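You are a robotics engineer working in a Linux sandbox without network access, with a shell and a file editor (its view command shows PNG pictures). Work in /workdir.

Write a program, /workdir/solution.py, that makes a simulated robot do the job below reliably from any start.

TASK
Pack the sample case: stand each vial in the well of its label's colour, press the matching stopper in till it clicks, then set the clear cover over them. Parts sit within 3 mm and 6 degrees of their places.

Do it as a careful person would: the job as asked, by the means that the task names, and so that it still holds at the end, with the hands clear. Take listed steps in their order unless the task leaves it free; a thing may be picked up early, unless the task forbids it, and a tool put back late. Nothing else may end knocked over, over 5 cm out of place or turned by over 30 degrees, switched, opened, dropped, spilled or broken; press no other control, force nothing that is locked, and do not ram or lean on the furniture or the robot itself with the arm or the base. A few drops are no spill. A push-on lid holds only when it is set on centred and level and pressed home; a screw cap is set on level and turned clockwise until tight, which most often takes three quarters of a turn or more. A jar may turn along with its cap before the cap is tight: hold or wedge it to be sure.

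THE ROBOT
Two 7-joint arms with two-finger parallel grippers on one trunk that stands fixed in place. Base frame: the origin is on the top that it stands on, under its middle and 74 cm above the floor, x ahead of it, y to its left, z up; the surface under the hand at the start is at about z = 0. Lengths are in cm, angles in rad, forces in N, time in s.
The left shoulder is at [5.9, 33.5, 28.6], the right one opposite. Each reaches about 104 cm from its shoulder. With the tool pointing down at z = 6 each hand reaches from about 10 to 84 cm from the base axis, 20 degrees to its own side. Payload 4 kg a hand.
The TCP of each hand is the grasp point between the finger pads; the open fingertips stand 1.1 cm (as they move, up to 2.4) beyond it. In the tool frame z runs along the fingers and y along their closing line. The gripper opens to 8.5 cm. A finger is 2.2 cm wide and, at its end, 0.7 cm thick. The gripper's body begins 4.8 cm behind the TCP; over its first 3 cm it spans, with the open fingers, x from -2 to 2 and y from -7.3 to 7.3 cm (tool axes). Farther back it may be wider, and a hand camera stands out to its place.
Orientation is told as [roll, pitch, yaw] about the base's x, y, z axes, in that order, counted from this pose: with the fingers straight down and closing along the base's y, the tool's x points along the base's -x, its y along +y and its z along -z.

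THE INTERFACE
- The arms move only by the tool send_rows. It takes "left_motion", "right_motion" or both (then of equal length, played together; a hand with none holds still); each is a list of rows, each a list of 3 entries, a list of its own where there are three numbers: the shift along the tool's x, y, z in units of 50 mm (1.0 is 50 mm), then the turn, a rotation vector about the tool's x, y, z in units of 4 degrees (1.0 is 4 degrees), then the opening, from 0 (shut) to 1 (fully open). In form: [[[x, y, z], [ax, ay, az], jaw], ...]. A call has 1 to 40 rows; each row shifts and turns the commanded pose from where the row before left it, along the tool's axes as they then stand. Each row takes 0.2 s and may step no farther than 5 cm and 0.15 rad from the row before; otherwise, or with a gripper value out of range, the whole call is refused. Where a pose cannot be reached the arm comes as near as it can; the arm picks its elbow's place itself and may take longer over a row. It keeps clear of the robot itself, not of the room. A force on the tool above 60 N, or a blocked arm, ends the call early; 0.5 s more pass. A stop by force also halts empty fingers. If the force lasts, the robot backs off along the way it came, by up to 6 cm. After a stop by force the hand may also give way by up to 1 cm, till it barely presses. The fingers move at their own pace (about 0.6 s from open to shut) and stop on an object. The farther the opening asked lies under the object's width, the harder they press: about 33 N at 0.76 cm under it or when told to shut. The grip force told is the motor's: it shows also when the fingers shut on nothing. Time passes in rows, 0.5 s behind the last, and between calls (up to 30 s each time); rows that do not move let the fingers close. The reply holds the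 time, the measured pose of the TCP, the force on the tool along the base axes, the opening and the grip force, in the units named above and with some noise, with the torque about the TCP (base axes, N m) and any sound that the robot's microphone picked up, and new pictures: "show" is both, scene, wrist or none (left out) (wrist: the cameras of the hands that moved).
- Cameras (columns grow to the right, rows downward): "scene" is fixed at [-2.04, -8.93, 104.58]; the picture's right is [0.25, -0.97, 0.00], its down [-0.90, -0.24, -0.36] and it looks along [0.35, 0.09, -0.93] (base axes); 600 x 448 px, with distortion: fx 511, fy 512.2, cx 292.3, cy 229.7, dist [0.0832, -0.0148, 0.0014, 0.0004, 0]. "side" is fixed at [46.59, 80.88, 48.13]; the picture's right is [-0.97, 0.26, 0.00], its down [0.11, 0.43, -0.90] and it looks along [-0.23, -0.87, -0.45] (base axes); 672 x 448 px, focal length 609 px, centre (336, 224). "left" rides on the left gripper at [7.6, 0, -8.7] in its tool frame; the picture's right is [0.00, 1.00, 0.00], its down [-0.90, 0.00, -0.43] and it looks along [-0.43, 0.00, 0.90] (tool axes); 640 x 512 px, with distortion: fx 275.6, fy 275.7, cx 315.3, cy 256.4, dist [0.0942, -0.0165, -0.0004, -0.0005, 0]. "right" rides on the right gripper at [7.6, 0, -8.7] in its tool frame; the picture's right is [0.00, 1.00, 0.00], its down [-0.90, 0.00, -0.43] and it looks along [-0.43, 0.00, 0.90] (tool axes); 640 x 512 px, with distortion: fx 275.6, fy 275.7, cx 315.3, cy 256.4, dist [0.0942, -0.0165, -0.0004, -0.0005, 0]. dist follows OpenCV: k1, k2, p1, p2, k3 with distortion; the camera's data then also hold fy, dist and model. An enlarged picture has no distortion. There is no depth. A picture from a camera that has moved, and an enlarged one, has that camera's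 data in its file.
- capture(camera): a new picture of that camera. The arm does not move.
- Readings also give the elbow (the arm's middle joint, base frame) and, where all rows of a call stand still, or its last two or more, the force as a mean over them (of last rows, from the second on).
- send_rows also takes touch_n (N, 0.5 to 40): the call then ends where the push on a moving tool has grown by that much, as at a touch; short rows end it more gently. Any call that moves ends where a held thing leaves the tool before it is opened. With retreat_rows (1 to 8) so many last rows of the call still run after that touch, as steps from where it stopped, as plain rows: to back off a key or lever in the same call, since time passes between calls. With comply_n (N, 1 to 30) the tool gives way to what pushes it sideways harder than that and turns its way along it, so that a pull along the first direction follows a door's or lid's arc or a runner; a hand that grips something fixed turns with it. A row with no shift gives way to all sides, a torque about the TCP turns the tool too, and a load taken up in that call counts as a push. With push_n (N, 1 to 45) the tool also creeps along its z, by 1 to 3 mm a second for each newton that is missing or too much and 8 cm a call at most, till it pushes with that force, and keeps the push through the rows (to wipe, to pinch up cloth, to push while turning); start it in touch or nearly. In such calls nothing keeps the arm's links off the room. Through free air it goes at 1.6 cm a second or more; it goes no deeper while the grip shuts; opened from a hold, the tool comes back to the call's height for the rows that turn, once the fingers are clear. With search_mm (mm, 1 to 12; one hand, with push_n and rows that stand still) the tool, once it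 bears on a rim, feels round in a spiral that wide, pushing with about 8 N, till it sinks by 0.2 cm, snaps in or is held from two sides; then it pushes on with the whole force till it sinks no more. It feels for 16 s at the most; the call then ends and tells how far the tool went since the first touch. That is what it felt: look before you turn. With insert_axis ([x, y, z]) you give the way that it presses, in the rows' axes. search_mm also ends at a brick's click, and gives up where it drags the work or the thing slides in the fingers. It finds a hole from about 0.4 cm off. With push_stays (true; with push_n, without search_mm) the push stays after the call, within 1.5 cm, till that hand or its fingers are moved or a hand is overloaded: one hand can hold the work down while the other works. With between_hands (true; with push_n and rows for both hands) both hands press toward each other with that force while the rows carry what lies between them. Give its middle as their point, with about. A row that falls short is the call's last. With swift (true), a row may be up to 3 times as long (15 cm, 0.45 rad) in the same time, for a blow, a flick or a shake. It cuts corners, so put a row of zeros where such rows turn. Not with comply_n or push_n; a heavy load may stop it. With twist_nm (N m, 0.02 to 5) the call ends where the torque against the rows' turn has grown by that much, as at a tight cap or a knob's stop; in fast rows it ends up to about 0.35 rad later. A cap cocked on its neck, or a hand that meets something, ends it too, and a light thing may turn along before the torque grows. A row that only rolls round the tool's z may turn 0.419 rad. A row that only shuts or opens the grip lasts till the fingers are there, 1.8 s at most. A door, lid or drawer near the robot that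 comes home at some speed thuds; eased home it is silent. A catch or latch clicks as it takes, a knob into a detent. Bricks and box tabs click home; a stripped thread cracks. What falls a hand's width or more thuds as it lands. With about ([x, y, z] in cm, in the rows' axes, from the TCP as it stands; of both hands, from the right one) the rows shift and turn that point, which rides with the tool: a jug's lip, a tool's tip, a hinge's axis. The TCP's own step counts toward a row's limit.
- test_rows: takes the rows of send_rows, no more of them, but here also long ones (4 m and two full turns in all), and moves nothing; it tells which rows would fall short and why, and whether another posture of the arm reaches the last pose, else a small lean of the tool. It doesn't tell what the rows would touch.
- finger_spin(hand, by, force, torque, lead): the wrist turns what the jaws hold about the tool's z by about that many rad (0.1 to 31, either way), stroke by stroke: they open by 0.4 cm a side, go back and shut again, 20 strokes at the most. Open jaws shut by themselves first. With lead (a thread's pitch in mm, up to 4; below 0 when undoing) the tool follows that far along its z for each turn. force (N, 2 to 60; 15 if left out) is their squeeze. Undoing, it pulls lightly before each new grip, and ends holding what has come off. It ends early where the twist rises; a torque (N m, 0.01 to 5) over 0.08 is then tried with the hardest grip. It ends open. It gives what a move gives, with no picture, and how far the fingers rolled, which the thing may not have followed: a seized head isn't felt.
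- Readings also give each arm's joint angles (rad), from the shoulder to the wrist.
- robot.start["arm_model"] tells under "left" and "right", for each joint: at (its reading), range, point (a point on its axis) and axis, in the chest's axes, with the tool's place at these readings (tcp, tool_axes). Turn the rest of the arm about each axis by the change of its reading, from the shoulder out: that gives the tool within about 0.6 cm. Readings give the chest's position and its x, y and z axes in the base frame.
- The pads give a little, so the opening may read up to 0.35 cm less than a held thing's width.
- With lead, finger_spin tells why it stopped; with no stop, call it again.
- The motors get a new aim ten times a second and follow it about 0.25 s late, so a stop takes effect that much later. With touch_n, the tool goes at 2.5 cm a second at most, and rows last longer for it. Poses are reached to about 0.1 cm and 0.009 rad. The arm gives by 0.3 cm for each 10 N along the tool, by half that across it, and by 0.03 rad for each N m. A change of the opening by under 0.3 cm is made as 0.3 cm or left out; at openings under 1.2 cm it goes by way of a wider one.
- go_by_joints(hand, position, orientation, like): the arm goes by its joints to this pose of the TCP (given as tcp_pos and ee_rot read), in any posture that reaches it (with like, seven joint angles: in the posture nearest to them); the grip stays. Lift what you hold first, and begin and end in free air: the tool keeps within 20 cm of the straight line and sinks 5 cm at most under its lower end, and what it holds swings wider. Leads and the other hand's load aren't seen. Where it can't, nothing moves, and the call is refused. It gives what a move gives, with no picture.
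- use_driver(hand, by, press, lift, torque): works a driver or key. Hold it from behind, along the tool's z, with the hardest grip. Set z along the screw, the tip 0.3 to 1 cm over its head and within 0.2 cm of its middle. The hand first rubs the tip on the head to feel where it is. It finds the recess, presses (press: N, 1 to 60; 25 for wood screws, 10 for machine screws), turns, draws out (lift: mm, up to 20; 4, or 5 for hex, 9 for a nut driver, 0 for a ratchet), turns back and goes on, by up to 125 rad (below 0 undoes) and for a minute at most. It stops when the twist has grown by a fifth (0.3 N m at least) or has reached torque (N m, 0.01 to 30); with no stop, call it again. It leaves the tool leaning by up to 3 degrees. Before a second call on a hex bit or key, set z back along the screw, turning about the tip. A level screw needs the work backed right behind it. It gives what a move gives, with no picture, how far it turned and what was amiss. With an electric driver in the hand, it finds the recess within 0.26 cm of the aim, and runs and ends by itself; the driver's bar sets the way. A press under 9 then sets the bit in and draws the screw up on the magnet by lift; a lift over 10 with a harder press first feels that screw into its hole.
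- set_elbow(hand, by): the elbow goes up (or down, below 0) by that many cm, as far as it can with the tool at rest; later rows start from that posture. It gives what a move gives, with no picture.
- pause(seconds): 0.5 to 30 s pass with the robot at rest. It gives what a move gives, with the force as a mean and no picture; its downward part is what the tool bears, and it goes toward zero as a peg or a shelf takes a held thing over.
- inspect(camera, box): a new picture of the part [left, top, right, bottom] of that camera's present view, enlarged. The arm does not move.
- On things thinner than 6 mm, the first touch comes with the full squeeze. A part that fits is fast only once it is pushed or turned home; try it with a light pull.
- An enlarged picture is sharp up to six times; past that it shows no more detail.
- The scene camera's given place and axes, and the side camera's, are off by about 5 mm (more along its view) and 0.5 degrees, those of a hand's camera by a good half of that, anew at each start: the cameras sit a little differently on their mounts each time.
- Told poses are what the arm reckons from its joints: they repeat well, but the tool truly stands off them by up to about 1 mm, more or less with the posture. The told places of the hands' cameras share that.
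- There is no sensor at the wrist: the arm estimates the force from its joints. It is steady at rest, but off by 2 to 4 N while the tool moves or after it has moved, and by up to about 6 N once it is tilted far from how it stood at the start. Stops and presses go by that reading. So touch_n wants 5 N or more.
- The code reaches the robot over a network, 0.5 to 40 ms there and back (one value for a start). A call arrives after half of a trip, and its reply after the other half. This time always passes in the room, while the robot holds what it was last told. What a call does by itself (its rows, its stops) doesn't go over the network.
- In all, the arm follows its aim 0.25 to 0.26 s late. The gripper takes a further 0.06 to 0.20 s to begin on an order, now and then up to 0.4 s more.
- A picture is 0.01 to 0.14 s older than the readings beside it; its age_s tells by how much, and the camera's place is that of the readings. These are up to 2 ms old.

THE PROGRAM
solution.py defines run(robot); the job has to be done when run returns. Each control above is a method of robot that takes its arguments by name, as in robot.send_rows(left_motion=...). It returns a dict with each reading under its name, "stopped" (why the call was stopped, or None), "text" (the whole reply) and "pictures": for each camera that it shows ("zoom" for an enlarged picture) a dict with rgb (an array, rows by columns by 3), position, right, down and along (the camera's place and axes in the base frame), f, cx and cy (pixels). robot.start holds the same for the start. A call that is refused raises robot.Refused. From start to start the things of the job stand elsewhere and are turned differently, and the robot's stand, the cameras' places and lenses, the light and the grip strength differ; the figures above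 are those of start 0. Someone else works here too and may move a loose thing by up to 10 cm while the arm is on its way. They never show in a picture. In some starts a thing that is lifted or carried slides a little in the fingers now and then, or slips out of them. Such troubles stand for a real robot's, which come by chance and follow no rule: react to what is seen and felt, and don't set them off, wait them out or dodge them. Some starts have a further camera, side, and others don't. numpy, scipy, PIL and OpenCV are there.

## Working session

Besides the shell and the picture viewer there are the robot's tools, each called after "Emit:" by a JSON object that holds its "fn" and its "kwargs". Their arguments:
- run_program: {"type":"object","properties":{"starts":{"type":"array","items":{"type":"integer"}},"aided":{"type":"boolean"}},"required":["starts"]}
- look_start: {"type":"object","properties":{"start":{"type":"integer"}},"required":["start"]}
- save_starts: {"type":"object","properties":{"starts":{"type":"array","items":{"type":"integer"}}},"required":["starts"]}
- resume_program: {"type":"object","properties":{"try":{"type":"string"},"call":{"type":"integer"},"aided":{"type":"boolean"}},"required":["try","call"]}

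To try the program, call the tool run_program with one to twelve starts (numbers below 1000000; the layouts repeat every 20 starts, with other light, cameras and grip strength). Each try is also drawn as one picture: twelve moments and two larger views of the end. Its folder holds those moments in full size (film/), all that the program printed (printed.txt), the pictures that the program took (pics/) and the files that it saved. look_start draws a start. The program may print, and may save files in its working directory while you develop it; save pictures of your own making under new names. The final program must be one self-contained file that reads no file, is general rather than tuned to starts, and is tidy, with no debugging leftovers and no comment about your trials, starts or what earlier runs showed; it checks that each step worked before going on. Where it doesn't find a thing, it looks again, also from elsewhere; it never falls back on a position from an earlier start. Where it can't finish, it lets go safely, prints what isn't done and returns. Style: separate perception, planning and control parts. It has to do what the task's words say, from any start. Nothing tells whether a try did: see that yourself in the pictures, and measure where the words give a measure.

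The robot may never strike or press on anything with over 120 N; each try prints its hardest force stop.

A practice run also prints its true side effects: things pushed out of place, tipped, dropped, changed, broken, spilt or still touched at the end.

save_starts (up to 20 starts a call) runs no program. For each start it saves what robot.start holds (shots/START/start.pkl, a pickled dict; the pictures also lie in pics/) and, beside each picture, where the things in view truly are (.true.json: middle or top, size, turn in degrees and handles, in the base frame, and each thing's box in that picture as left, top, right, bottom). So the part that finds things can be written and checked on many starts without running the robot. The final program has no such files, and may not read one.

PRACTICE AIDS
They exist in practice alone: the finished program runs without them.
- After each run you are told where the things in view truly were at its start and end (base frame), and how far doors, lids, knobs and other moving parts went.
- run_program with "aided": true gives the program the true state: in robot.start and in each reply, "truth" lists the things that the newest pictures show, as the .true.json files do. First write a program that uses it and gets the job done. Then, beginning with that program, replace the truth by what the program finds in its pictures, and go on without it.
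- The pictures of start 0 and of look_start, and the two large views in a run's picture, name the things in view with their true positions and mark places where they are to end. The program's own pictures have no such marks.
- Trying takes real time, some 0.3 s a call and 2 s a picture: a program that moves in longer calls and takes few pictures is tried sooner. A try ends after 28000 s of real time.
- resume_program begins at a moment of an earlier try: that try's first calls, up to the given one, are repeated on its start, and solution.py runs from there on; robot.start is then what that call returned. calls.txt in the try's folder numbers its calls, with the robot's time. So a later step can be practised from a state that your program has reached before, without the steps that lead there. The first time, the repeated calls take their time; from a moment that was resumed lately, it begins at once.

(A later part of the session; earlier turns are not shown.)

```bash
cd /workdir && cat dev/parts/50_task.py
```

```text
# ======================================================================================
# The task: find everything, then pack the vials, the stoppers and the cover
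# ======================================================================================

HOME_SIDES = {"vial": "left", "stopper": "right", "cover": "right"}
TWISTS = (3.1, 1.5, 4.7)                                         # for looks at one place from three sides
FETCH_HOVERS = {"vial": 7.0, "stopper": 9.0, "cover": 4.5}       # above the grasp, for a first look
SEAT_HOVERS = {"vial": 6.3, "stopper": 2.4, "cover": 7.6}        # above the seat, for the last look
SEATED = 0.45                                                    # a part that stops higher than this is not in
ATTEMPTS = 9                                                     # at each part


def attempt(step, tries=3):
    """Carry out a step, starting it afresh after a setback."""
    for _ in range(tries - 1):
        try:
            return step()
        except Setback as setback:
            print(f"Trying again: {setback}.")
    return step()


class Scout:
    """Moves the cameras about and keeps the scene up to date."""

    def __init__(self, rig, scene, pilot):
        self.rig, self.scene, self.pilot = rig, scene, pilot
        self.lookouts = {arm: lookouts(arm.reach) for arm in rig.arms.values()}
        self.slants = {arm: np.float32([slants_in(scene.behind_stand(arm.foresee(pose))) for pose in poses])
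                       for arm, poses in self.lookouts.items()}

    def explore(self):
        self.scene.move_case(self.find_case())
        for side in ("right", "left"):
            arm = self.rig.arms[side]
            views = attempt(lambda: self.calibrate(arm))
            kinds = [kind for kind in KINDS if HOME_SIDES[kind] == side]
            self.survey(kinds, WALL_GAP, [arm] * 14, self.home(arm), 18.0, views)

    def home(self, arm):
        """The middle of the parts on this arm's side of the case."""
        return self.scene.case.p + (0.0, 28.0 * arm.sign, 0.0)

    def find_case(self):
        """Find the case roughly, in the scene camera or else from the hands."""
        def views():
            yield View(self.rig.robot.start["pictures"]["scene"]), 70
            for arm in self.rig.arms.values():
                self.pilot.park(arm)
            yield View(self.rig.robot.capture(camera="scene")["pictures"]["scene"]), 70
            for arm, twist in product(self.rig.arms.values(), TWISTS):
                yield self.pilot.look_at(arm, np.array([32.0, 0.0]), twist, 34), 40

        for view, reach in views():
            case, match = search_case(view, reach)
            if match > 0.6:
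                return case
        raise Setback("the case was not found")

    def calibrate(self, arm):
        """Learn the hand camera's mount and its white, and the wells' colours, from three looks at the case."""
        scene = self.scene
        twists = sorted((1.1, 2.6, 4.1) if arm.sign > 0 else (5.2, 3.7, 2.2), reverse=arm.twist > np.pi)
        views = [self.pilot.look_at(arm, scene.case.p, twist, height) for twist, height in zip(twists, (24, 30, 24))]
        cases = [search_case(view, 30, scene.case.yaw)[0] for view in views]
        scene.move_case(cases[-1])
        mount, case = calibrate(views, cases)
        for view in views:
            view.camera = view.camera @ mount
        white, wells = read_rings(views, case)
        print("calibration", arm.side, mount.p.round(2), case.p.round(2), round(case.yaw, 3), [round(float(view.match(*case_outline(case))), 2) for view in views], white, wells and list(map(int, wells.values())))  # dev
        if min(view.match(*case_outline(case)) for view in views) < 0.6 or wells is None:
            raise Setback("the views of the case disagree")
        arm.mount, arm.white, scene.wells = mount, white, wells
        note(arm.side, mount.p, mount.R, white)  # dev
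        scene.move_case(case)
        for view in views:
            view.white = white
        return views

    def sweep(self, arms, focus, spread, views=(), leads=list):
        """Yields these views, then one for each arm listed, from where most shows that is unseen round focus."""
        search = Search(focus, spread)

        def more_views():
            for arm in arms:
                order = np.argsort(-search.gains(self.slants[arm], leads()))
                with suppress(Setback):
                    yield self.pilot.look_from(arm, (self.lookouts[arm][index] for index in order))
                    print("  look", arm.side, arm.tool.p.round(), round(arm.twist, 1), round(tilt_of(arm.tool), 2), len(leads()))  # dev

        for view in chain(views, more_views()):
            search.note(view)
            self.scene.bare |= np.isfinite(slants_in(view)[:, 0]) & view.is_bare(TABLE * (1, 1, 0), 3.8)
            yield view

    def survey(self, kinds, wall_gap, arms, focus, spread, views=()):
        """Look about for standing parts till all of these kinds are found."""
        scene = self.scene
        survey = Survey([kind for kind in KINDS if scene.unfound(kind)])
        for view in self.sweep(arms, focus, spread, views, partial(survey.leads, kinds)):
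            survey.add(view.without(scene.case_solids()))
            for finding in survey.findings([(part.kind, part.frame) for part in scene.loose]):
                scene.add(Part(*finding), wall_gap)
                p = scene.loose[-1]; print("found", p.kind, p.frame.p.round(2), round(p.frame.yaw, 3), p.evidence and [(COLOURS[i], round(float(p.misfits[i]), 1)) for i in p.misfits.argsort()[:2]])  # dev
            if not any(map(scene.unfound, kinds)):
                return

    def arm_for(self, kind, place):
        home = self.rig.arms[HOME_SIDES[kind]]
        return home if place[1] * home.sign > -15 else self.rig.other(home)

    def seek(self, kind, near=None):
        """Look for one more part of this kind, in any posture: round a place, or else all over the table."""
        scene, home = self.scene, self.rig.arms[HOME_SIDES[kind]]
        if near is None:
            plan = [home] * 14 + [self.rig.other(home)] * 10, self.home(home), 35.0
        else:
            plan = [self.arm_for(kind, near)] * 7, near, 10.0
        if kind == "cover":
            return self.survey([kind], COVER_SIZE[1] / 2, *plan)
        scene.forget_unnamed(kind)
        missing, examined = scene.unfound(kind), []
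        for view in self.sweep(*plan):
            for middle, misfits in islice(self.strays(view, kind, missing, examined), 3):
                examined.append(middle)
                self.examine(kind, middle, misfits)
                if len(scene.unfound(kind)) < len(missing):
                    return

    def strays(self, view, kind, colours, examined):
        """Yields the middle and the colour misfits of what may be a part of these colours that is not known yet."""
        for frame in search_bodies(view, kind, self.scene.floor):
            middle, misfits = frame.place(MIDDLES[kind] * UP), part_misfits(view, kind, frame)
            drum = frame.place(np.mean(DRUMS[kind][1:3]) * UP)
            known = any(in_line(view, drum, part.kind, part.frame) for part in self.scene.loose + self.scene.packed)
            if known or misfits is None or any(np.linalg.norm(middle - place) < 0.7 for place in examined):
                continue
            if min((misfits[COLOURS.index(colour)] for colour in colours), default=np.inf) < 2 * WRONG_COLOUR:
                print("  stray", middle.round(1), frame.axis.round(2), round(body_match(view, kind, frame), 2))  # dev
                yield middle, misfits

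    def examine(self, kind, middle, misfits):
        """Look closely at a place from three sides, and add the part that is there."""
        arm, space, views = self.arm_for(kind, middle), self.scene.space(), []

        def telling(pose):
            eye = pose.place(CAMERA_SEAT)
            fresh = all(unit(eye - middle) @ unit(view.camera.p - middle) < 0.93 for view in views)
            return fresh and space.in_sight(eye, middle)

        for twist in sorted((1.7, 3.1, 4.5), reverse=arm.twist > np.pi):
            with suppress(Setback):
                poses = filter(telling, viewpoints(arm.reach, middle, twist, 22, slant=0.5))
                views.append(self.pilot.look_from(arm, poses, closely_at=middle))
        frame, support = best_posture(views, kind, middle) if views else (None, 0.0)
        print("  examine", len(views), views and (frame.place(MIDDLES[kind] * UP).round(2), frame.axis.round(2)), round(support, 1))  # dev
        if support > LEAST_SUPPORT:
            evidence = [misfits] + [m for m in (part_misfits(view, kind, frame) for view in views) if m is not None]
            part = Part(kind, frame, evidence)
            part.frame = frame if part.fallen else about(kind, frame.place(MIDDLES[kind] * UP), UP)
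            self.scene.add(part, STRAY_GAP)
            print("found", kind, [(COLOURS[i], round(float(part.misfits[i]), 1)) for i in part.misfits.argsort()[:2]])  # dev

    @staticmethod
    def locate(part, views):
        """Find a loose part again, about where it was, in close views; the last of them is new."""
        view = views[-1]
        if part.fallen:
            frame = refine_body(views, part.kind, part.frame)
            print("  relocate", (frame.p - part.frame.p).round(2), frame.axis.round(2), round(body_match(view, part.kind, frame), 2))  # dev
            if body_match(view, part.kind, frame) < 0.35:
                raise Setback(f"the {part} is not where it was")
            part.frame = Frame(part.frame.p + frame.place(MIDDLES[part.kind] * UP)
                               - part.frame.place(MIDDLES[part.kind] * UP), part.frame.R)
            return
        match, foot = (search_standing(view, part.kind, part.frame.p, 1.0, least=0.35) or [(0.0, part.frame.p)])[0]
        shifted = np.linalg.norm(foot - part.frame.p) > 0.6
        if match < (0.6 if shifted else 0.35):
            raise Setback(f"the {part} is not where it was")
        agreeing = [view] if shifted else views
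        foot = refine_standing(agreeing, part.kind, foot)
        print("  locate", foot.round(2), round(match, 2), len(agreeing))  # dev
        part.frame = turn_cover(agreeing, foot) if part.kind == "cover" else Frame(foot)

    def track_case(self, arm, view):
        """Update the case's place from a view, or from higher up if need be; tells how far it had moved."""
        scene, before = self.scene, self.scene.case

        def candidates():
            yield refine_case(view, before, scene.contents())
            yield search_case(view, 30, before.yaw, scene.contents())
            for twist in TWISTS:
                yield search_case(self.pilot.look_at(arm, before.p, twist, 32), 30, before.yaw, scene.contents())

        for case, match in candidates():
            print("  case", case.p.round(2), round(case.yaw, 4), round(float(match), 2))  # dev
            if match > 0.33:
                scene.move_case(case)
                return np.abs(well_centres(case) - well_centres(before)).max()
        raise Setback("the case was not found")

    def sees_seated(self, arm, part):
        """Whether the part shows in its seat, from where the hand is or from elsewhere."""
        def views():
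            yield arm.look()
            for twist in TWISTS:
                yield self.pilot.look_at(arm, self.scene.case.p, twist, 26)

        for view in views():
            self.track_case(arm, view)
            seat = self.scene.seat(part).p
            found = search_standing(view, part.kind, seat, 0.5, least=0.3)
            print("  seated", found and (round(found[0][0], 2), (found[0][1] - seat).round(2)))  # dev
            if found and np.linalg.norm(found[0][1] - seat) < 0.5:
                return True
        return False


class Packer:
    """Fetches the parts and seats them."""

    def __init__(self, robot):
        self.rig = Rig(robot)
        self.arms = list(self.rig.arms.values())
        self.scene = Scene([arm.reach.shoulder for arm in self.arms], [arm.tool.p for arm in self.arms])
        self.pilot = Pilot(self.rig, self.scene)
        self.scout = Scout(self.rig, self.scene, self.pilot)

    # ---------------------------------------------------------------------------------- fetching

    def ways_to_take(self, part):
        """The grasps (cost, arm, pose) on a part, the best first. The other side's arm is asked only if need be."""
        scene, home, ways = self.scene, self.rig.arms[HOME_SIDES[part.kind]], []
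        for arm, surcharge in ((home, 0.0), (self.rig.other(home), 1.0)):
            if not ways or ways[0][0] > surcharge:
                ranked = rank_grasps(part, arm.reach, arm.twist, scene.space(but=part))
                ways = by_cost(ways + [(cost + surcharge + 2 * scene.times_tried(pose), arm, pose) for cost, pose in ranked])
        return ways

    def choose(self, kind):
        """The part to handle next and the ways to take it, or None. What has fallen is picked up soon."""
        scene, choices = self.scene, []

        def delay(part):
            return 0.3 * scene.attempts[str(part)] - 4.5 * part.fallen

        for part in sorted(scene.named(kind), key=delay):
            if scene.ready_for(part) and scene.attempts[str(part)] < ATTEMPTS and (ways := self.ways_to_take(part)):
                choices.append((ways[0][0] + delay(part), part, ways))
                if choices[-1][0] < 1.0:
                    break
        return by_cost(choices)[0][1:] if choices else None

    def approach(self, part, ways):
        """Bring a hand over the part; gives that arm and its grasp."""
        for arm in dict.fromkeys(arm for _, arm, _ in ways):
            arm.jaw = WORK_OPENING
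            with suppress(Setback):
                poses = [pose for _, hand, pose in ways if hand is arm]
                return arm, self.pilot.travel(arm, poses, FETCH_HOVERS[part.kind])
        raise Setback(f"no hand gets to the {part}")

    def fetch(self, arm, part, grasp):
        """Take the part, looking at it from above and again from close by."""
        scene, views = self.scene, []
        scene.loose.remove(part)
        scene.grasps.append(grasp)
        arm.jaw = opening_for(part, grasp.yaw)
        for gap in (3.0 if part.fallen else HEIGHTS[part.kind] - GRIP_HEIGHTS[part.kind] + 1.7, 0.0):
            views.append(scene.behind_stand(arm.look()))
            yaw_before = part.frame.yaw
            self.scout.locate(part, views)
            turn = wrap(part.frame.yaw - yaw_before, np.pi) if part.kind == "cover" else 0.0
            grasp = grasp_pose(part, grasp.yaw + turn, round(tilt_of(grasp), 3))
            if arm.lower(raised(grasp, gap)) > (0.75 if part.fallen else 0.3):
                raise Setback(f"the hand met something on the way down to the {part}")
        print("  grasp", arm.side, grasp.p.round(2), round(grasp.yaw, 2), round(tilt_of(grasp), 2), round(scene.space().clearance(grasp, hand_skin(WORK_OPENING)), 2), round(arm.tool.p[2] - grasp.p[2], 2))  # dev
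        arm.set_jaw(0.0)
        if not (arm.holds_something if part.fallen else arm.grips(part.kind)):
            raise Setback(f"the fingers missed the {part}")
        arm.load, arm.grip = part, grip_between(arm.tool, part)
        if not part.fallen:
            self.measure_grip(arm)

    @staticmethod
    def measure_grip(arm, wide_view=None):
        """Update the grip from an enlarged view; with a wide view, look for a slide first."""
        kind, view = arm.load.kind, arm.look_at_fingers()
        fits = [refine_grip(view, arm.tool, kind, arm.grip)]
        if wide_view and fits[0][1] < 0.52:
            fits.append(refine_grip(view, arm.tool, kind, search_grip(wide_view, arm.tool, kind, arm.grip)))
        print("  grip", arm.opening, *[(np.append(g.place(GRIP_HEIGHTS[kind] * UP) - arm.grip.place(GRIP_HEIGHTS[kind] * UP), g.axis[0] - arm.grip.axis[0]).round(2), round(m, 2)) for g, m in fits])  # dev
        grip, match = max(fits, key=lambda entry: entry[1])
        if match > 0.3:
            arm.grip = grip

    # ---------------------------------------------------------------------------------- seating

    def hover_over(self, arm, seat, height):
        ranked = rank_seatings(arm.load.kind, seat, arm.grip, self.scene.case, arm.reach, arm.twist, self.scene.space())
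        return self.pilot.travel(arm, [pose for _, pose in ranked], height)

    def line_up(self, arm):
        """Bring the held part over its seat; gives the pose that seats it, as seen from there."""
        scene, part = self.scene, arm.load
        for _ in range(4):
            pose = self.hover_over(arm, scene.seat(part), SEAT_HOVERS[part.kind])
            if not arm.grips(part.kind):
                raise Setback(f"the {part} slipped out of the hand")
            view = arm.look()
            self.measure_grip(arm, view)
            if part.kind == "cover":
                before = arm.grip  # dev
                arm.grip = refine_cover_grip(view, arm.tool, arm.grip)
                print("  cover", round((before.inverse() @ arm.grip).yaw, 3))  # dev
            else:
                view = view.without(part_solids(part.kind, arm.tool @ arm.grip))
            self.scout.track_case(arm, view)
            yaw = (pose @ arm.grip).yaw
            yaw += wrap(scene.case.yaw - yaw, np.pi) if part.kind == "cover" else 0.0
            pose = seating_pose(scene.seat(part), arm.grip, yaw)
            step = arm.tool.inverse() @ raised(pose, SEAT_HOVERS[part.kind])
            if np.linalg.norm(step.p) < 0.7 and Rotation.from_matrix(step.R).magnitude() < 0.08:
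                return pose
        raise Setback(f"the {part} does not line up with its seat")

    def insert(self, arm):
        """Lower the held part into its seat, feeling for the way in if it lands on the rim."""
        part = arm.load
        for tries in range(4):
            pose = self.line_up(arm)
            height = arm.lower(raised(pose, -0.6)) - 0.6
            print("  touch", (arm.tool.p - pose.p).round(2), arm._reading("force"))  # dev
            rim = PLUG_HEIGHT if part.kind == "stopper" else CASE_SIZE[2] - CASE_LEDGE
            if SEATED < height < rim + SEATED and (tries > 0 or part.kind == "stopper"):
                part.clicked = arm.push(TOUCH, search_mm=4)
                height = arm.tool.p[2] - pose.p[2]
                print("  search", (arm.tool.p - pose.p).round(2), arm._reading("force"))  # dev
            if not arm.grips(part.kind):
                raise Setback(f"the {part} slipped out of the hand")
            if abs(height) < SEATED + 0.1 * (height < 0):
                return
            arm.rise(SEAT_HOVERS[part.kind] - height)
        raise Setback(f"the {part} would not go in")

    def press(self, arm, part, forces):
        """Press ever harder till the part clicks."""
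        for force in forces:
            if not part.clicked:
                part.clicked = arm.push(force)
                print("  push", force, arm.tool.p, arm._reading("force"))  # dev

    def press_from_above(self, arm, part):
        """Press a stopper that stands in its vial home with the shut fingertips; tells if they felt it there."""
        top = self.scene.seat(part).place((STOPPER_HEIGHT + 0.3) * UP)
        arm.set_jaw(0.0)
        ranked = rank_presses(top, arm.reach, arm.twist, self.scene.space())
        felt = arm.lower(raised(self.pilot.travel(arm, [pose for _, pose in ranked], 2.0), -1.1)) > 0.35
        if felt:
            self.press(arm, part, (26, 33, 40))
        if felt and not part.clicked:
            print(f"No click was heard from the {part}, though it was pressed hard.")
        arm.rise(4.0)
        arm.release()
        return felt

    def seat(self, arm):
        """Set the held part into its seat and let go."""
        self.insert(arm)
        if arm.load.kind == "stopper":
            self.press(arm, arm.load, (20, 25))
        self.let_go(arm)

    def set_down(self, arm):
        """Put the held part on a free spot and as far upright as can be, the cover back where it stood."""
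        scene, part = self.scene, arm.load
        if part.kind == "cover":
            poses = [seating_pose(part.frame, arm.grip, part.frame.yaw)]
        else:
            ranked = rank_restings(part, arm.grip, TABLE[scene.bare], arm.reach, arm.twist, scene.space())
            poses = [pose for _, pose in ranked]
        with suppress(NoWay):
            self.pilot.travel(arm, poses, 2.0)
        underside = part_skin(part.kind, arm.tool @ arm.grip)[:, 2].min()
        arm.lower(raised(arm.tool, -underside - 0.8))
        print("  set down", arm.tool.p.round(1), round(arm.tool.yaw, 2), round(tilt_of(arm.tool), 2), len(poses), round(part_skin(part.kind, arm.tool @ arm.grip)[:, 2].min(), 2), (arm.tool @ arm.grip).axis.round(2))  # dev
        self.let_go(arm)

    @staticmethod
    def let_go(arm):
        arm.unload()
        arm.release()
        arm.rise(5.0)

    # ---------------------------------------------------------------------------------- checks and setbacks

    def is_packed(self, arm, part):
        """Whether a part that has left the hand is in its seat; a stopper is pressed home there if need be."""
        scene = self.scene
        if np.linalg.norm(part.frame.p - scene.seat(part).p) > 1.5:
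            return False
        scene.packed.append(part)
        scene.move_case(scene.case)
        packed = attempt(lambda: self.scout.sees_seated(arm, part))
        if packed and part.kind == "stopper" and not part.clicked:
            packed = attempt(lambda: self.press_from_above(arm, part))
        if not packed:
            scene.packed.remove(part)
        return packed

    def clear_hands(self):
        """After a setback: empty hands, above all that stands about."""
        for arm in self.arms:
            if arm.load is not None and arm.holds_something:
                self.set_down(arm)
            arm.unload()
            if arm.jaw == 0:
                arm.release()
            arm.rise(CRUISE_FLOOR + FINGERTIP - arm.tool.p[2])

    # ---------------------------------------------------------------------------------- the whole job

    def pack(self, kind):
        """Pack all parts of a kind that can be packed."""
        scene = self.scene
        while True:
            choice = self.choose(kind)
            if choice is None and scene.unfound(kind):
                self.scout.seek(kind)
                choice = self.choose(kind)
            if choice is None:
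                return
            self.handle(*choice)

    def handle(self, part, ways):
        """Take a part and seat it, or turn it up if it has fallen; then see where it is."""
        scene, arm = self.scene, None
        print(part, self.rig.readings["clock"], round(ways[0][0], 2))  # dev
        scene.attempts[str(part)] += 1
        try:
            arm, grasp = self.approach(part, ways)
            self.fetch(arm, part, grasp)
            (self.set_down if part.fallen else self.seat)(arm)
        except Setback as setback:
            print(f"Setback: {setback}.")
            attempt(self.clear_hands)
        if part not in scene.loose and not self.is_packed(arm, part):
            self.scout.seek(part.kind, near=part.frame.p)

    def finish(self):
        """Move the hands clear, and tell what is not done."""
        for step in [self.clear_hands] + [partial(self.pilot.park, arm) for arm in self.arms]:
            with suppress(Setback):
                attempt(step)
        undone = [f"{colour} {kind}" for kind in KINDS for colour in self.scene.wanted(kind)]
        print(f"Not done: {', '.join(undone)}." if undone else "Done: the case is packed and covered.")


def run(robot):
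    packer = Packer(robot)
    try:
        packer.scout.explore()
        for kind in KINDS:
            packer.pack(kind)
    except Setback as setback:
        print(f"Giving up: {setback}.")
    packer.finish()
```

```bash
cd /workdir && cat dev/parts/20_parts.py
```

```text
# -------------------------------------------------------------------------------------- round parts

# The drum that shows best on each round part: radius, lower and upper end, radius of the upper end.
DRUMS = {"vial": (1.205, *LABEL, 1.205), "stopper": (1.262, 0.79, STOPPER_HEIGHT, TOP_RADIUS),
         "cover": (KNOB_RADIUS, 7.27, 9.18, 0.95)}


def facing(eye, feet, axis, radius):
    """Axes across a drum, the first toward the eye, and half the angle of the side that the eye sees."""
    across = eye - feet
    across = across - (across @ axis)[..., None] * axis
    distance = np.maximum(np.linalg.norm(across, axis=-1, keepdims=True), radius * 1.05)
    return unit(across), np.cross(axis, unit(across)), np.arccos(radius / distance)


def drum_outline(kind, eye, feet, axis=UP, detail=1):
    """The upper end of a part's drum, the near half of its lower end, and its two flanks."""
    radius, low, high, top_radius = DRUMS[kind]
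    u, v, half = facing(eye, feet, axis, radius)
    top = full_turn(14 * detail) if kind != "cover" else np.linspace(1.5, 4.8, 10 * detail)
    curves = [circle(feet + high * axis, top_radius, u, v, top),
              circle(feet + low * axis, radius, u, v, half * np.linspace(-0.9, 0.9, 8 * detail))]
    for height in np.linspace(low, high, (4 if kind == "vial" else 2) * detail + 2)[1:-1]:
        points = circle(feet + height * axis, radius, u, v, half * np.array([-1, 1]))[0]
        curves.append((points, np.broadcast_to(axis, points.shape)))
    return joined(curves)


def paint_points(kind, eye, frame):
    """Points that show a part's own colour."""
    radius, low, high, _ = DRUMS[kind]
    u, v, half = facing(eye, frame.p, frame.axis, radius)
    if kind == "vial":
        middles = frame.p + np.linspace(low + 0.4, high - 0.4, 6)[:, None] * frame.axis
        return circle(middles, radius, u, v, half * np.linspace(-0.65, 0.65, 9))[0].reshape(-1, 3)
    return joined([circle(frame.p + high * frame.axis, r, u, v, full_turn(12)) for r in (0.35, 0.75)])[0]


def part_match(view, kind, frame):
    return float(view.match(*drum_outline(kind, view.camera.p, frame.p, frame.axis, detail=2)))


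def refine_standing(views, kind, foot):
    """Fit a standing part's foot; only several views can tell its height."""
    def outlines(foot):
        return [(view, *drum_outline(kind, view.camera.p, foot, detail=3)) for view in views]

    return fit(outlines, foot, (0.5, 0.5, 0.1 if len(views) == 1 else 0.5), (2.5, 1.5))


def search_standing(view, kind, centre, reach, least=0.45):
    """The feet of what looks like a standing part round centre, with their matches, the best first."""
    grid, seen = ground_grid(view, centre, centre[2] + DRUMS[kind][2], 0.2, reach)
    feet = grid - DRUMS[kind][2] * UP
    scores = np.zeros(seen.shape)
    scores[seen] = match_many(view, lambda at: drum_outline(kind, view.camera.p, at), feet[seen])
    peaks = (scores == ndimage.maximum_filter(scores, 7)) & (scores > least - 0.1)
    feet = [refine_standing([view], kind, foot) for foot in feet[peaks][np.argsort(-scores[peaks])[:24]]]
    found = [(part_match(view, kind, Frame(foot)), foot) for foot in feet]
    return sorted((entry for entry in found if entry[0] > least), key=lambda entry: -entry[0])


# -------------------------------------------------------------------------------------- fallen parts

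# The narrower drum under the first: a vial's contents, a stopper's plug. Its last radius is the lower end's.
NECKS = {"vial": (1.0, 0.2, LABEL[0], 1.0), "stopper": (1.0, 0.0, PLUG_HEIGHT, 0.9)}
MIDDLES = {"vial": VIAL_HEIGHT / 2, "stopper": STOPPER_HEIGHT / 2}
LEAST_SUPPORT = 3.8


def about(kind, middle, axis):
    """The frame of a part with this middle and axis."""
    return along(axis, middle - MIDDLES[kind] * unit(axis))


def body_edges(kind, eye, spacing):
    """The rims and flanks of both of a part's drums, in its own frame, with the eye given in that frame."""
    radius, low, high, top_radius = DRUMS[kind]
    _, bottom, _, bottom_radius = NECKS[kind]
    curves = [level_circles(z * UP, (r,), int(2 * np.pi * r / spacing))
              for r, z in ((top_radius, high), (radius, low), (bottom_radius, bottom))]
    for r, start, end, _ in (DRUMS[kind], NECKS[kind]):
        u, v, half = facing(eye, np.zeros(3), UP, r)
        heights = np.linspace(start, end, 2 * int((end - start) / spacing) + 1)[1::2]
        points = circle(heights[:, None] * UP, r, u, v, half * np.array([-1, 1]))[0].reshape(-1, 3)
        curves.append((points, np.broadcast_to(UP, points.shape)))
    return joined(curves)


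def body_outline(kind, eye, frame, spacing=0.38):
    """The edges of a part that show from the eye, whichever way it lies, in the part's frame."""
    eye = frame.local(eye)
    points, tangents = body_edges(kind, eye, spacing)
    rays = unit(eye - points)
    ahead = points + np.array([0.15, 0.4, 0.8, 1.3, 2.0, 2.8])[:, None, None] * rays
    shows = np.abs((rays * tangents).sum(1)) < 0.9
    for radius, low, high, _ in (DRUMS[kind], NECKS[kind]):
        inside = (np.hypot(ahead[..., 0], ahead[..., 1]) < radius - 0.04) & (low < ahead[..., 2]) & (ahead[..., 2] < high)
        shows &= ~inside.any(0)
    return points[shows], tangents[shows]


def placed(frame, outline):
    return frame.place(outline[0]), outline[1] @ frame.R.T


def body_match(view, kind, frame):
    return float(view.match(*placed(frame, body_outline(kind, view.camera.p, frame, 0.15))))


def body_support(views, kind, frame, shifts=np.zeros((1, 3))):
    """How many cm of edges speak for a part in this frame, less those that speak against it, at each shift."""
    support = 0.0
    for view in views:
        points, tangents = placed(frame, body_outline(kind, view.camera.p, frame, 0.2))
        support += 0.2 * len(points) * (view.match(points + shifts[:, None], tangents) - 0.3)
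    return support / len(views)


def refine_body(views, kind, frame, height_spread=0.1):
    """Fit a part's place and the way that it points."""
    middle = frame @ Frame(MIDDLES[kind] * UP)

    def moved(q):
        axes = middle.R @ Rotation.from_rotvec((*q[3:], 0.0)).as_matrix()
        return Frame(middle.p + q[:3] - MIDDLES[kind] * axes[:, 2], axes)

    def outlines(q):
        return [(view, *placed(moved(q), shape)) for view, shape in zip(views, shapes)]

    shapes = [body_outline(kind, view.camera.p, frame, 0.15) for view in views]
    return moved(fit(outlines, np.zeros(5), (0.5, 0.5, height_spread, 0.2, 0.2), (3.0, 2.0, 1.5)))


def resting_height(kind, axis):
    """How high a part's middle is over what it rests on."""
    return MIDDLES[kind] if abs(axis[2]) > 0.7 else GRIP_WIDTHS[kind] / 2


def leaning_axes(leans, count):
    return [np.sin(lean) * heading(yaw) + np.cos(lean) * UP for lean in leans for yaw in full_turn(count)]


def best_posture(views, kind, middle):
    """The frame of the part that is about at middle, whichever way it points, and its support."""
    steps = np.linspace(-0.75, 0.75, 11)
    shifts = np.array(list(product(steps, steps, steps[1:-1:2])))
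    rough = []
    for axis in [UP, -UP] + leaning_axes((1.25, 1.57), 30) + leaning_axes((0.4, 0.8, 1.9, 2.3, 2.7), 12):
        frame = about(kind, middle, axis)
        support = body_support(views, kind, frame, shifts)
        rough.append((support.max(), Frame(frame.p + shifts[support.argmax()], frame.R)))
    rough.sort(key=lambda entry: -entry[0])
    frames = [refine_body(views, kind, frame, 0.5) for _, frame in rough[:14]]
    return max(((frame, body_support(views, kind, frame)[0]) for frame in frames), key=lambda entry: entry[1])


def search_bodies(view, kind, floor):
    """The frames of what looks like a part in any posture, the best first; floor(places) tells what it rests on."""
    grid, seen = ground_grid(view, view.camera.p, 0.0, 0.25, 29)
    grid[..., 2] = floor(grid)
    axes = [UP, -UP] + leaning_axes((np.pi / 2,), 24 if kind == "vial" else 12)
    scores = np.zeros(seen.shape + (len(axes),), np.float32)
    for row, column in product(range(0, len(grid), 20), repeat=2):
        tile = np.s_[row:row + 20, column:column + 20]
        places = grid[tile][seen[tile]]
        for index, axis in enumerate(axes if len(places) else []):
            frame = about(kind, places.mean(0) + resting_height(kind, axis) * UP, axis)
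            points, tangents = placed(frame, body_outline(kind, view.camera.p, frame))
            scores[tile][seen[tile], index] = view.match(points + (places - places.mean(0))[:, None], tangents)
    best = scores.max(-1)
    peaks = (best == ndimage.maximum_filter(best, 7)) & (best > 0.42)
    frames = []
    for peak in np.argwhere(peaks)[np.argsort(-best[peaks])[:40]]:
        axis = axes[scores[tuple(peak)].argmax()]
        frames.append(refine_body([view], kind, about(kind, grid[tuple(peak)] + resting_height(kind, axis) * UP, axis)))
    matches = [body_match(view, kind, frame) for frame in frames]
    return [frames[index] for index in np.argsort(matches)[::-1] if matches[index] > 0.56]


# -------------------------------------------------------------------------------------- colours

COLOURS = ("red", "orange", "yellow", "green", "blue", "purple", "white", "black")
HUES = np.array([2.0, 22.0, 46.0, 131.0, 221.0, 272.0])         # degrees
HUE_SPREADS = np.array([5.0, 5.0, 5.0, 14.0, 9.0, 11.0])
LEAST_SATURATIONS = np.array([0.42, 0.42, 0.42, 0.27, 0.27, 0.27])
WRONG_COLOUR = 9.0                                              # a misfit above this rules a colour out


def colour_misfits(rgb, lightness):
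    """How badly each of COLOURS fits; lightness is about 1.3 for white and 0.4 for black."""
    hue = cv2.cvtColor(np.float32([[rgb]]), cv2.COLOR_RGB2HSV)[0, 0, 0]
    saturation = np.ptp(rgb) / (rgb.max() + 0.15)
    vivid = (wrap(hue - HUES, 360) / HUE_SPREADS) ** 2 + (np.maximum(LEAST_SATURATIONS - saturation, 0) / 0.05) ** 2
    shade = np.maximum(np.log([1.0 / lightness, lightness / 0.68]), 0) / 0.1
    return np.concatenate([vivid, shade ** 2 + (max(saturation - 0.16, 0) / 0.05) ** 2])


def part_misfits(view, kind, frame):
    """The colour misfits of a part in a view, or None where its colour doesn't show."""
    rgb = view.colour(paint_points(kind, view.camera.p, frame))
    ground = view.colour(level_circles(frame.p, (2.4, 3.0), 16)[0])
    steep = unit(view.camera.p - frame.place(DRUMS[kind][2] * UP)) @ frame.axis > np.cos(0.25)
    if rgb is None or (kind == "vial" and steep):
        return None
    contrast = 1.0 if ground is None else rgb.mean() / ground.mean()
    upright = abs(frame.axis[2])
    light = 0.95 - 0.37 * upright if kind == "vial" else 0.85 + 0.15 * upright      # steep faces catch less
    return colour_misfits(rgb, np.sqrt(rgb.mean() * contrast) / light)


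def read_rings(views, case):
    """The white ring's colour in these views, and each colour's well (None if a ring is unclear)."""
    seen = np.array([[np.full(3, np.nan) if rgb is None else rgb for rgb in ring_colours(view, case)]
                     for view in views])
    if np.isnan(seen).all(0).any():
        return None, None
    rings = np.nanmedian(seen, axis=0)
    white = rings[rings.min(1).argmax()]
    misfits = np.array([colour_misfits(rgb, 1.2 * rgb.mean()) for rgb in rings / white])
    colours, wells = linear_sum_assignment(misfits.T)
    if misfits[wells, colours].max() > 2 * WRONG_COLOUR:
        return None, None
    return white * views[0].white, dict(zip(COLOURS, wells))


# -------------------------------------------------------------------------------------- the cover

def cover_lines(shifts):
    """The level edges of the cover in its own frame, each moved outward by shifts.

    Gives points of shape (edges, shifts, along, 3) and each edge's direction. Long edges come in halves.
    """
    lines, directions = [], []
    for (inset, height), side in product(((0.0, COVER_SIZE[2]), (COVER_WALL / 2, 0.0)), (1, -1)):
        for along, middle in ((0, -4.7), (0, 4.7), (1, 0.0)):
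            points = np.full((len(shifts), 48, 3), height)
            points[..., along] = middle + np.linspace(-4.6, 4.6, 48)
            points[..., 1 - along] = side * (COVER_SIZE[1 - along] / 2 - inset + shifts[:, None])
            lines.append(points)
            directions.append(np.eye(3)[along])
    return np.array(lines), np.array(directions)[:, None, None]


def cover_sharpness(views, cover, slack):
    """How much of the pictures' faint edges runs along the cover's edges, within slack of them."""
    points, directions = cover_lines(np.arange(-slack, slack + 0.01, 0.05))
    total = 0.0
    for view in views:
        pixels, normals = view.project_edges(cover.place(points), directions @ cover.R.T)
        steps = (sample(view.faint_edges, pixels) * normals).sum(-1) * sample(view.clear, pixels)
        total += (steps.mean(-1) ** 2).mean()
    return total / len(views)


def best_of(measure, values):
    """The value at which the measure peaks, found between the values that were tried."""
    scores = np.array([measure(value) for value in values])
    middle = int(np.clip(scores.argmax(), 2, len(values) - 3))
    curve, slope, _ = np.polyfit(values[middle - 2:middle + 3] - values[middle], scores[middle - 2:middle + 3], 2)
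    step = values[1] - values[0]
    return values[middle] + np.clip(-slope / (2 * curve), -2 * step, 2 * step) if curve < 0 else values[scores.argmax()]


def turn_cover(views, foot):
    """The frame of the cover that stands with its middle at foot."""
    yaw = best_of(lambda yaw: cover_sharpness(views, Frame(foot, turned(yaw)), 0.2), np.arange(0, np.pi, 0.02))
    yaw = best_of(lambda yaw: cover_sharpness(views, Frame(foot, turned(yaw)), 0.4),
                  yaw + np.linspace(-0.04, 0.04, 17))
    return Frame(foot, turned(yaw))


# -------------------------------------------------------------------------------------- parts in the hand

def slid(kind, grip, change):
    """A grip is a held part's frame in the tool's. This is it after a shift (3) and a tilt (1) between the pads."""
    pivot = Frame(grip.place(GRIP_HEIGHTS[kind] * UP))
    return Frame(pivot.p + change[:3], turned(0.0, -change[3])) @ pivot.inverse() @ grip


def search_grip(view, tool, kind, grip):
    """Look for the held part all over the pads, in case it has slid."""
    shifts = np.array([(x, 0.0, z) for x in np.arange(-1.0, 1.01, 0.1) for z in np.arange(-1.0, 2.01, 0.1)])
    best = (-np.inf, None)
    for tilt in np.arange(-0.5, 0.51, 0.05):
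        frame = tool @ slid(kind, grip, (0, 0, 0, tilt))
        if unit(view.camera.p - frame.place(HEIGHTS[kind] * UP)) @ frame.axis > np.cos(0.4) and abs(tilt) > 0.01:
            continue
        scores = view.match(*drum_outline(kind, view.camera.p, frame.p + shifts @ tool.R.T, frame.axis, detail=2))
        scores = scores - 0.15 * np.linalg.norm(shifts, axis=1) - 0.4 * abs(tilt)
        if scores.max() > best[0]:
            best = (scores.max(), np.append(shifts[scores.argmax()], tilt))
    return slid(kind, grip, best[1])


def refine_grip(view, tool, kind, grip):
    """Fit the grip to an enlarged view of the fingers; gives it and its match."""
    def outlines(change):
        frame = tool @ slid(kind, grip, change)
        return [(view, *drum_outline(kind, view.camera.p, frame.p, frame.axis, detail=6))]

    found = slid(kind, grip, fit(outlines, np.zeros(4), (0.25, 0.15, 0.25, 0.06), (14.0, 9.0, 6.0, 3.5)))
    return found, part_match(view, kind, tool @ found)


def refine_cover_grip(view, tool, grip):
    """The round knob doesn't tell how the cover is spun in the hand: take that from the cover's edges."""
    def spun(angle):
        return grip @ Frame((0, 0, 0), turned(angle))

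    return spun(best_of(lambda angle: cover_sharpness([view], tool @ spun(angle), 0.4), np.linspace(-0.06, 0.06, 25)))


# -------------------------------------------------------------------------------------- the survey

@dataclass
class Sighting:
    """Something that looks like a standing part in one view."""
    view: View
    kind: str
    foot: np.ndarray
    match: float

    @property
    def slant(self):
        """How far the foot would be misjudged for each cm that the part's height is."""
        ray = self.view.camera.p - self.foot - DRUMS[self.kind][2] * UP
        return ray[:2] / ray[2]

    def lies_on(self, kind, frame):
        """Whether it is only a look at that part."""
        return in_line(self.view, self.foot + DRUMS[self.kind][2] * UP, kind, frame)


def in_line(view, point, kind, frame):
    """Whether the ray to a point meets the drum of a part."""
    drum = frame.place(np.linspace(*DRUMS[kind][1:3], 5)[:, None] * UP)
    return np.linalg.norm(np.cross(drum - view.camera.p, unit(point - view.camera.p)), axis=1).min() < 1.0


class Survey:
    """Collects sightings. A part counts as found once two views from apart put it at the same place."""

    def __init__(self, kinds):
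        self.kinds = kinds
        self.sightings, self.unexplained = [], []

    def add(self, view):
        below = np.append(view.camera.p[:2], 0.6 * TRAY_FLOOR)
        self.sightings += [Sighting(view, kind, foot, match) for kind in self.kinds
                           for match, foot in search_standing(view, kind, below, 33)]

    def _agreeing(self, sightings):
        """The best group of sightings that agree on a place, or None."""
        groups = []
        for first in sightings:
            group = {id(s.view): s for s in sightings[::-1]
                     if s.kind == first.kind and np.linalg.norm(s.foot[:2] - first.foot[:2]) < 0.6}.values()
            seconds = [s.match for s in group if np.linalg.norm(s.slant - first.slant) > 0.3]
            if seconds and first.match + max(seconds) > 1.15:
                groups.append((first.match + max(seconds) + 0.1 * min(len(group), 4), list(group)))
        return max(groups, key=lambda entry: entry[0])[1] if groups else None

    def findings(self, known):
        """Yields kind, frame and colour misfits (a list) of what stands about beside the known (kind, frame)."""
        left = [s for s in self.sightings if not any(s.lies_on(*part) for part in known)]
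        while group := self._agreeing(left):
            kind, views = group[0].kind, [s.view for s in group]
            frame = Frame(refine_standing(views, kind, np.mean([s.foot for s in group], axis=0)))
            left = [s for s in left if not s.lies_on(kind, frame) and not any(s is other for other in group)]
            misfits = [m for m in (part_misfits(view, kind, frame) for view in views) if m is not None]
            if kind == "cover":
                yield kind, turn_cover(views, frame.p), []
            elif misfits and np.median(misfits, axis=0).min() < WRONG_COLOUR:
                yield kind, frame, misfits
        self.unexplained = left

    def leads(self, kinds):
        """Where the last two views showed something that is worth another look."""
        recent = list(dict.fromkeys(s.view for s in self.sightings))[-2:]
        return [s.foot for s in self.unexplained if s.kind in kinds and s.match > 0.65 and s.view in recent]
```

```bash
cd /workdir && diff dev/parts_v3/40_control.py dev/parts/40_control.py; grep -n "def lean" -A12 dev/parts_v3/30_plan.py; cat dev/recorder.py dev/x_slip.py dev/build.py dev/ed.py dev/rec.py
```

```text
12a13,16
> class NoWay(Setback):
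>     """An arm cannot get to where it should, and has not set out."""
> 
> 
66,67c70,71
<     def elbow_astray(self):
<         return abs(self._reading("joint angles")[2]) > 0.5
---
>     def holds_something(self):
>         return self.jaw == 0 and self.opening > 1.5
69a74
>         """Whether the fingers have shut on the width of a standing part."""
78c83
<         return hand if self.load is None else np.concatenate([hand, load_skin(self.load.kind, self.grip)])
---
>         return hand if self.load is None else np.concatenate([hand, part_skin(self.load.kind, self.grip)])
104,106c109,112
<         rows = self._rows(path[:-1] + [near, goal, goal])
<         for first in range(0, len(rows), 40):
<             if self._send(rows[first:first + 40])["stopped"]:
---
>         path = path[:-1] + [near, goal, goal]
>         rows = self._rows(path)
>         for stage in self.reach.stages(self.tool, path):
>             if self._send(rows[stage])["stopped"]:
107a114
>             self.mind_elbow()
115,121c122,128
<     def right_elbow(self):
<         """Bring the elbow back over the line from shoulder to wrist; it strays as the arm swings about."""
<         like = np.array(self._reading("joint angles"))
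<         bearing = self.reach.polar(self.tool)[0]
<         like[[0, 1, 2, 4, 6]] = -self.sign * bearing, self.reach.lean(self.tool), 0, 0, self.sign * (np.pi - self.twist)
<         self.rig.move("go_by_joints", hand=self.side, position=self._reading("tcp_pos"),
<                       orientation=self._reading("ee_rot"), like=like.tolist())
---
>     def mind_elbow(self):
>         """Bring the elbow back over the line from shoulder to wrist, if it has strayed from it."""
>         if abs(self._reading("joint angles")[2]) > 0.45:
>             print("  elbow", self.side, self._reading("joint angles"), self._reading("elbow"), self.tool.p)  # dev
>             with suppress(Setback):
>                 self.rig.move("set_elbow", hand=self.side, by=30)
>             print("     ->", self.side, self._reading("joint angles"), self._reading("elbow"), self.tool.p)  # dev
135a143,145
>     def release(self):
>         self.set_jaw(max(WORK_OPENING, self.opening + 0.9))
> 
147c157
<             self.load.frame = self.tool @ grip_frame(self.grip)
---
>             self.load.frame = self.tool @ self.grip
200c210
<         self._mind_elbow(arm, space)
---
>         arm.mind_elbow()
209,219c219
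<         raise Setback(f"the {arm.side} arm found no way")
< 
<     @staticmethod
<     def _mind_elbow(arm, space):
<         climb = max(17.0 - arm.tool.p[2], 0.0)
<         if arm.elbow_astray and arm.load is None and space.clearance(raised(arm.tool, climb), arm.skin()) > 2.5:
<             arm.rise(climb)
<             print("  elbow", arm.side, arm._reading("joint angles"), arm._reading("elbow"), arm.tool.p)  # dev
<             with suppress(Setback):
<                 arm.right_elbow()
<             print("     ->", arm.side, arm._reading("joint angles"), arm._reading("elbow"), arm.tool.p)  # dev
---
>         raise NoWay(f"the {arm.side} arm found no way")
206:    def lean(self, tool):
207-        """The upper arm's angle from the vertical, with the elbow at its highest."""
208-        wrist = tool.p - WRIST * tool.axis - self.shoulder
209-        stretch = np.linalg.norm(wrist)
210-        inner = (UPPER_ARM ** 2 + stretch ** 2 - FOREARM ** 2) / (2 * UPPER_ARM * stretch)
211-        return np.arccos(wrist[2] / stretch) - np.arccos(min(inner, 1.0))
212-
213-    def holds(self, tool):
214-        bearing, distance, _, twist, _ = self.polar(tool)
215-        stretch = np.linalg.norm(tool.p - WRIST * tool.axis - self.shoulder)
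216-        return abs(bearing) < 2.2 and distance > 20 and 25.3 < stretch < 69 and abs(twist - np.pi) < 2.35
217-
218-    def arc(self, start, end):


# ---- development recorder (not part of the final program)
import pickle as _pk, builtins as _bi, traceback as _tb, time as _time
_real_run = run
_F = None
_N = [0]
def print(*a, **k):
    _bi.print(f"[{_N[0]}]", *a, file=_F, flush=True)
    if a and any(w in str(a[0]) for w in ("Giving", "Not done", "Trying", "Done", "Setback", "No click")): _bi.print(f"[{_N[0]}]", *[str(x)[:110] for x in a])
def note(*a):
    with open('notes.pkl','ab') as f: _pk.dump((_N[0],)+a,f)
class _Rec:
    def __init__(s, robot):
        s._r = robot; s.start = robot.start; s.Refused = robot.Refused; s._f = open('rec.pkl', 'wb'); s._put('start', {}, robot.start)
    def _put(s, name, kw, r):
        if isinstance(r, dict):
            r = dict(r); r['pictures'] = {c: {**p, 'rgb': cv2.imencode('.png', np.ascontiguousarray(p['rgb']), [cv2.IMWRITE_PNG_COMPRESSION, 1])[1]} for c, p in r.get('pictures', {}).items()}
        _pk.dump((name, kw, r), s._f); s._f.flush()
    def __getattr__(s, name):
        def call(**kw):
            _N[0] += 1
            try: r = getattr(s._r, name)(**kw)
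            except s.Refused as e: s._put(name, kw, str(e)); print('REFUSED', name, e); raise
            s._put(name, kw, r)
            if r.get('stopped') and 'as much as was asked' not in r['stopped']: print('   stopped:', r['stopped'])
            if r.get('heard'): print('   heard:', r['heard'])
            return r
        return call
def run(robot):
    global _F
    _F = open('log.txt', 'w'); np.set_printoptions(suppress=True, linewidth=200); t = _time.time()
    try: _real_run(_Rec(robot))
    except Exception: _bi.print(_tb.format_exc()); _bi.print(_tb.format_exc(), file=_F)
    _bi.print('real', round(_time.time() - t), 'calls', _N[0]); _F.close()


# ---- practice only: let go of some parts in mid-carry, to try the recovery
_follow = Arm.follow
_plan = {}
DROPS = {"vial": 1, "stopper": 2, "cover": 0.7}
def _dropping(self, path):
    if not _plan:
        rng = _plan["rng"] = np.random.default_rng(int(abs(self.rig.robot.start['left_tcp_pos'][0] * 1000)) + SEED)
        _plan["left"] = [f"{c} {k}" for k in ("vial", "stopper") for c in rng.choice(COLOURS[:4] + COLOURS[5:6] + COLOURS[7:], DROPS[k], replace=False)]
        _plan["left"] += ["clear cover"] * int(rng.random() < DROPS["cover"])
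    if self.load is None or self.load.fallen or str(self.load) not in _plan["left"] or len(path) < 9:
        return _follow(self, path)
    _plan["left"].remove(str(self.load))
    k = int(_plan["rng"].integers(3, max(4, min(int(len(path) * 0.75), 19))))
    rows = self._rows(path[:k + 2])
    for row in rows[k:]: row[2] = 0.5
    self._send(rows); print("DROP", self.load, self.tool.p)
    self.set_jaw(0.0)
    raise Setback(f"the {self.side} arm was stopped on its way (practice drop of {self.load})")
Arm.follow = _dropping
import glob,sys,os
d=os.path.dirname(os.path.abspath(__file__))
s=''.join(open(f).read() for f in sorted(glob.glob(d+'/parts/*.py')))
if sys.argv[1:]==['final']: s=''.join(l for l in s.splitlines(True) if not l.rstrip().endswith('# dev'))
else: s+=open(d+'/recorder.py').read()
if sys.argv[1:2]==['slip']: s+=open(d+'/x_slip.py').read()+f'SEED = {sys.argv[2]}\n'+''.join(a+'\n' for a in sys.argv[3:])
open(d+'/../solution.py','w').write(s); print(len(s.splitlines()),'lines')
D='/workdir/dev/parts/'
H,V,P,L,C,T=[D+n for n in ('00_head.py','10_view.py','20_parts.py','30_plan.py','40_control.py','50_task.py')]
def sub(f,a,b,cnt=1):
    s=open(f).read(); assert a in s,(f,a[:60]); open(f,'w').write(s.replace(a,b,cnt))
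def cut(f,a,b,new):
    s=open(f).read(); i=s.index(a); j=s.index(b,i) if b else len(s); open(f,'w').write(s[:i]+new+s[j:])
import pickle,cv2,numpy as np
def load(run):
    out=[]
    with open(f'/workdir/runs/{run}/rec.pkl','rb') as f:
        while True:
            try: out.append(pickle.load(f))
            except EOFError: break
    return out
def pic(r,cam=None):
    p=r['pictures']; p=p[cam] if cam else list(p.values())[0]
    return {**p,'rgb':cv2.imdecode(p['rgb'],cv2.IMREAD_UNCHANGED)}
```

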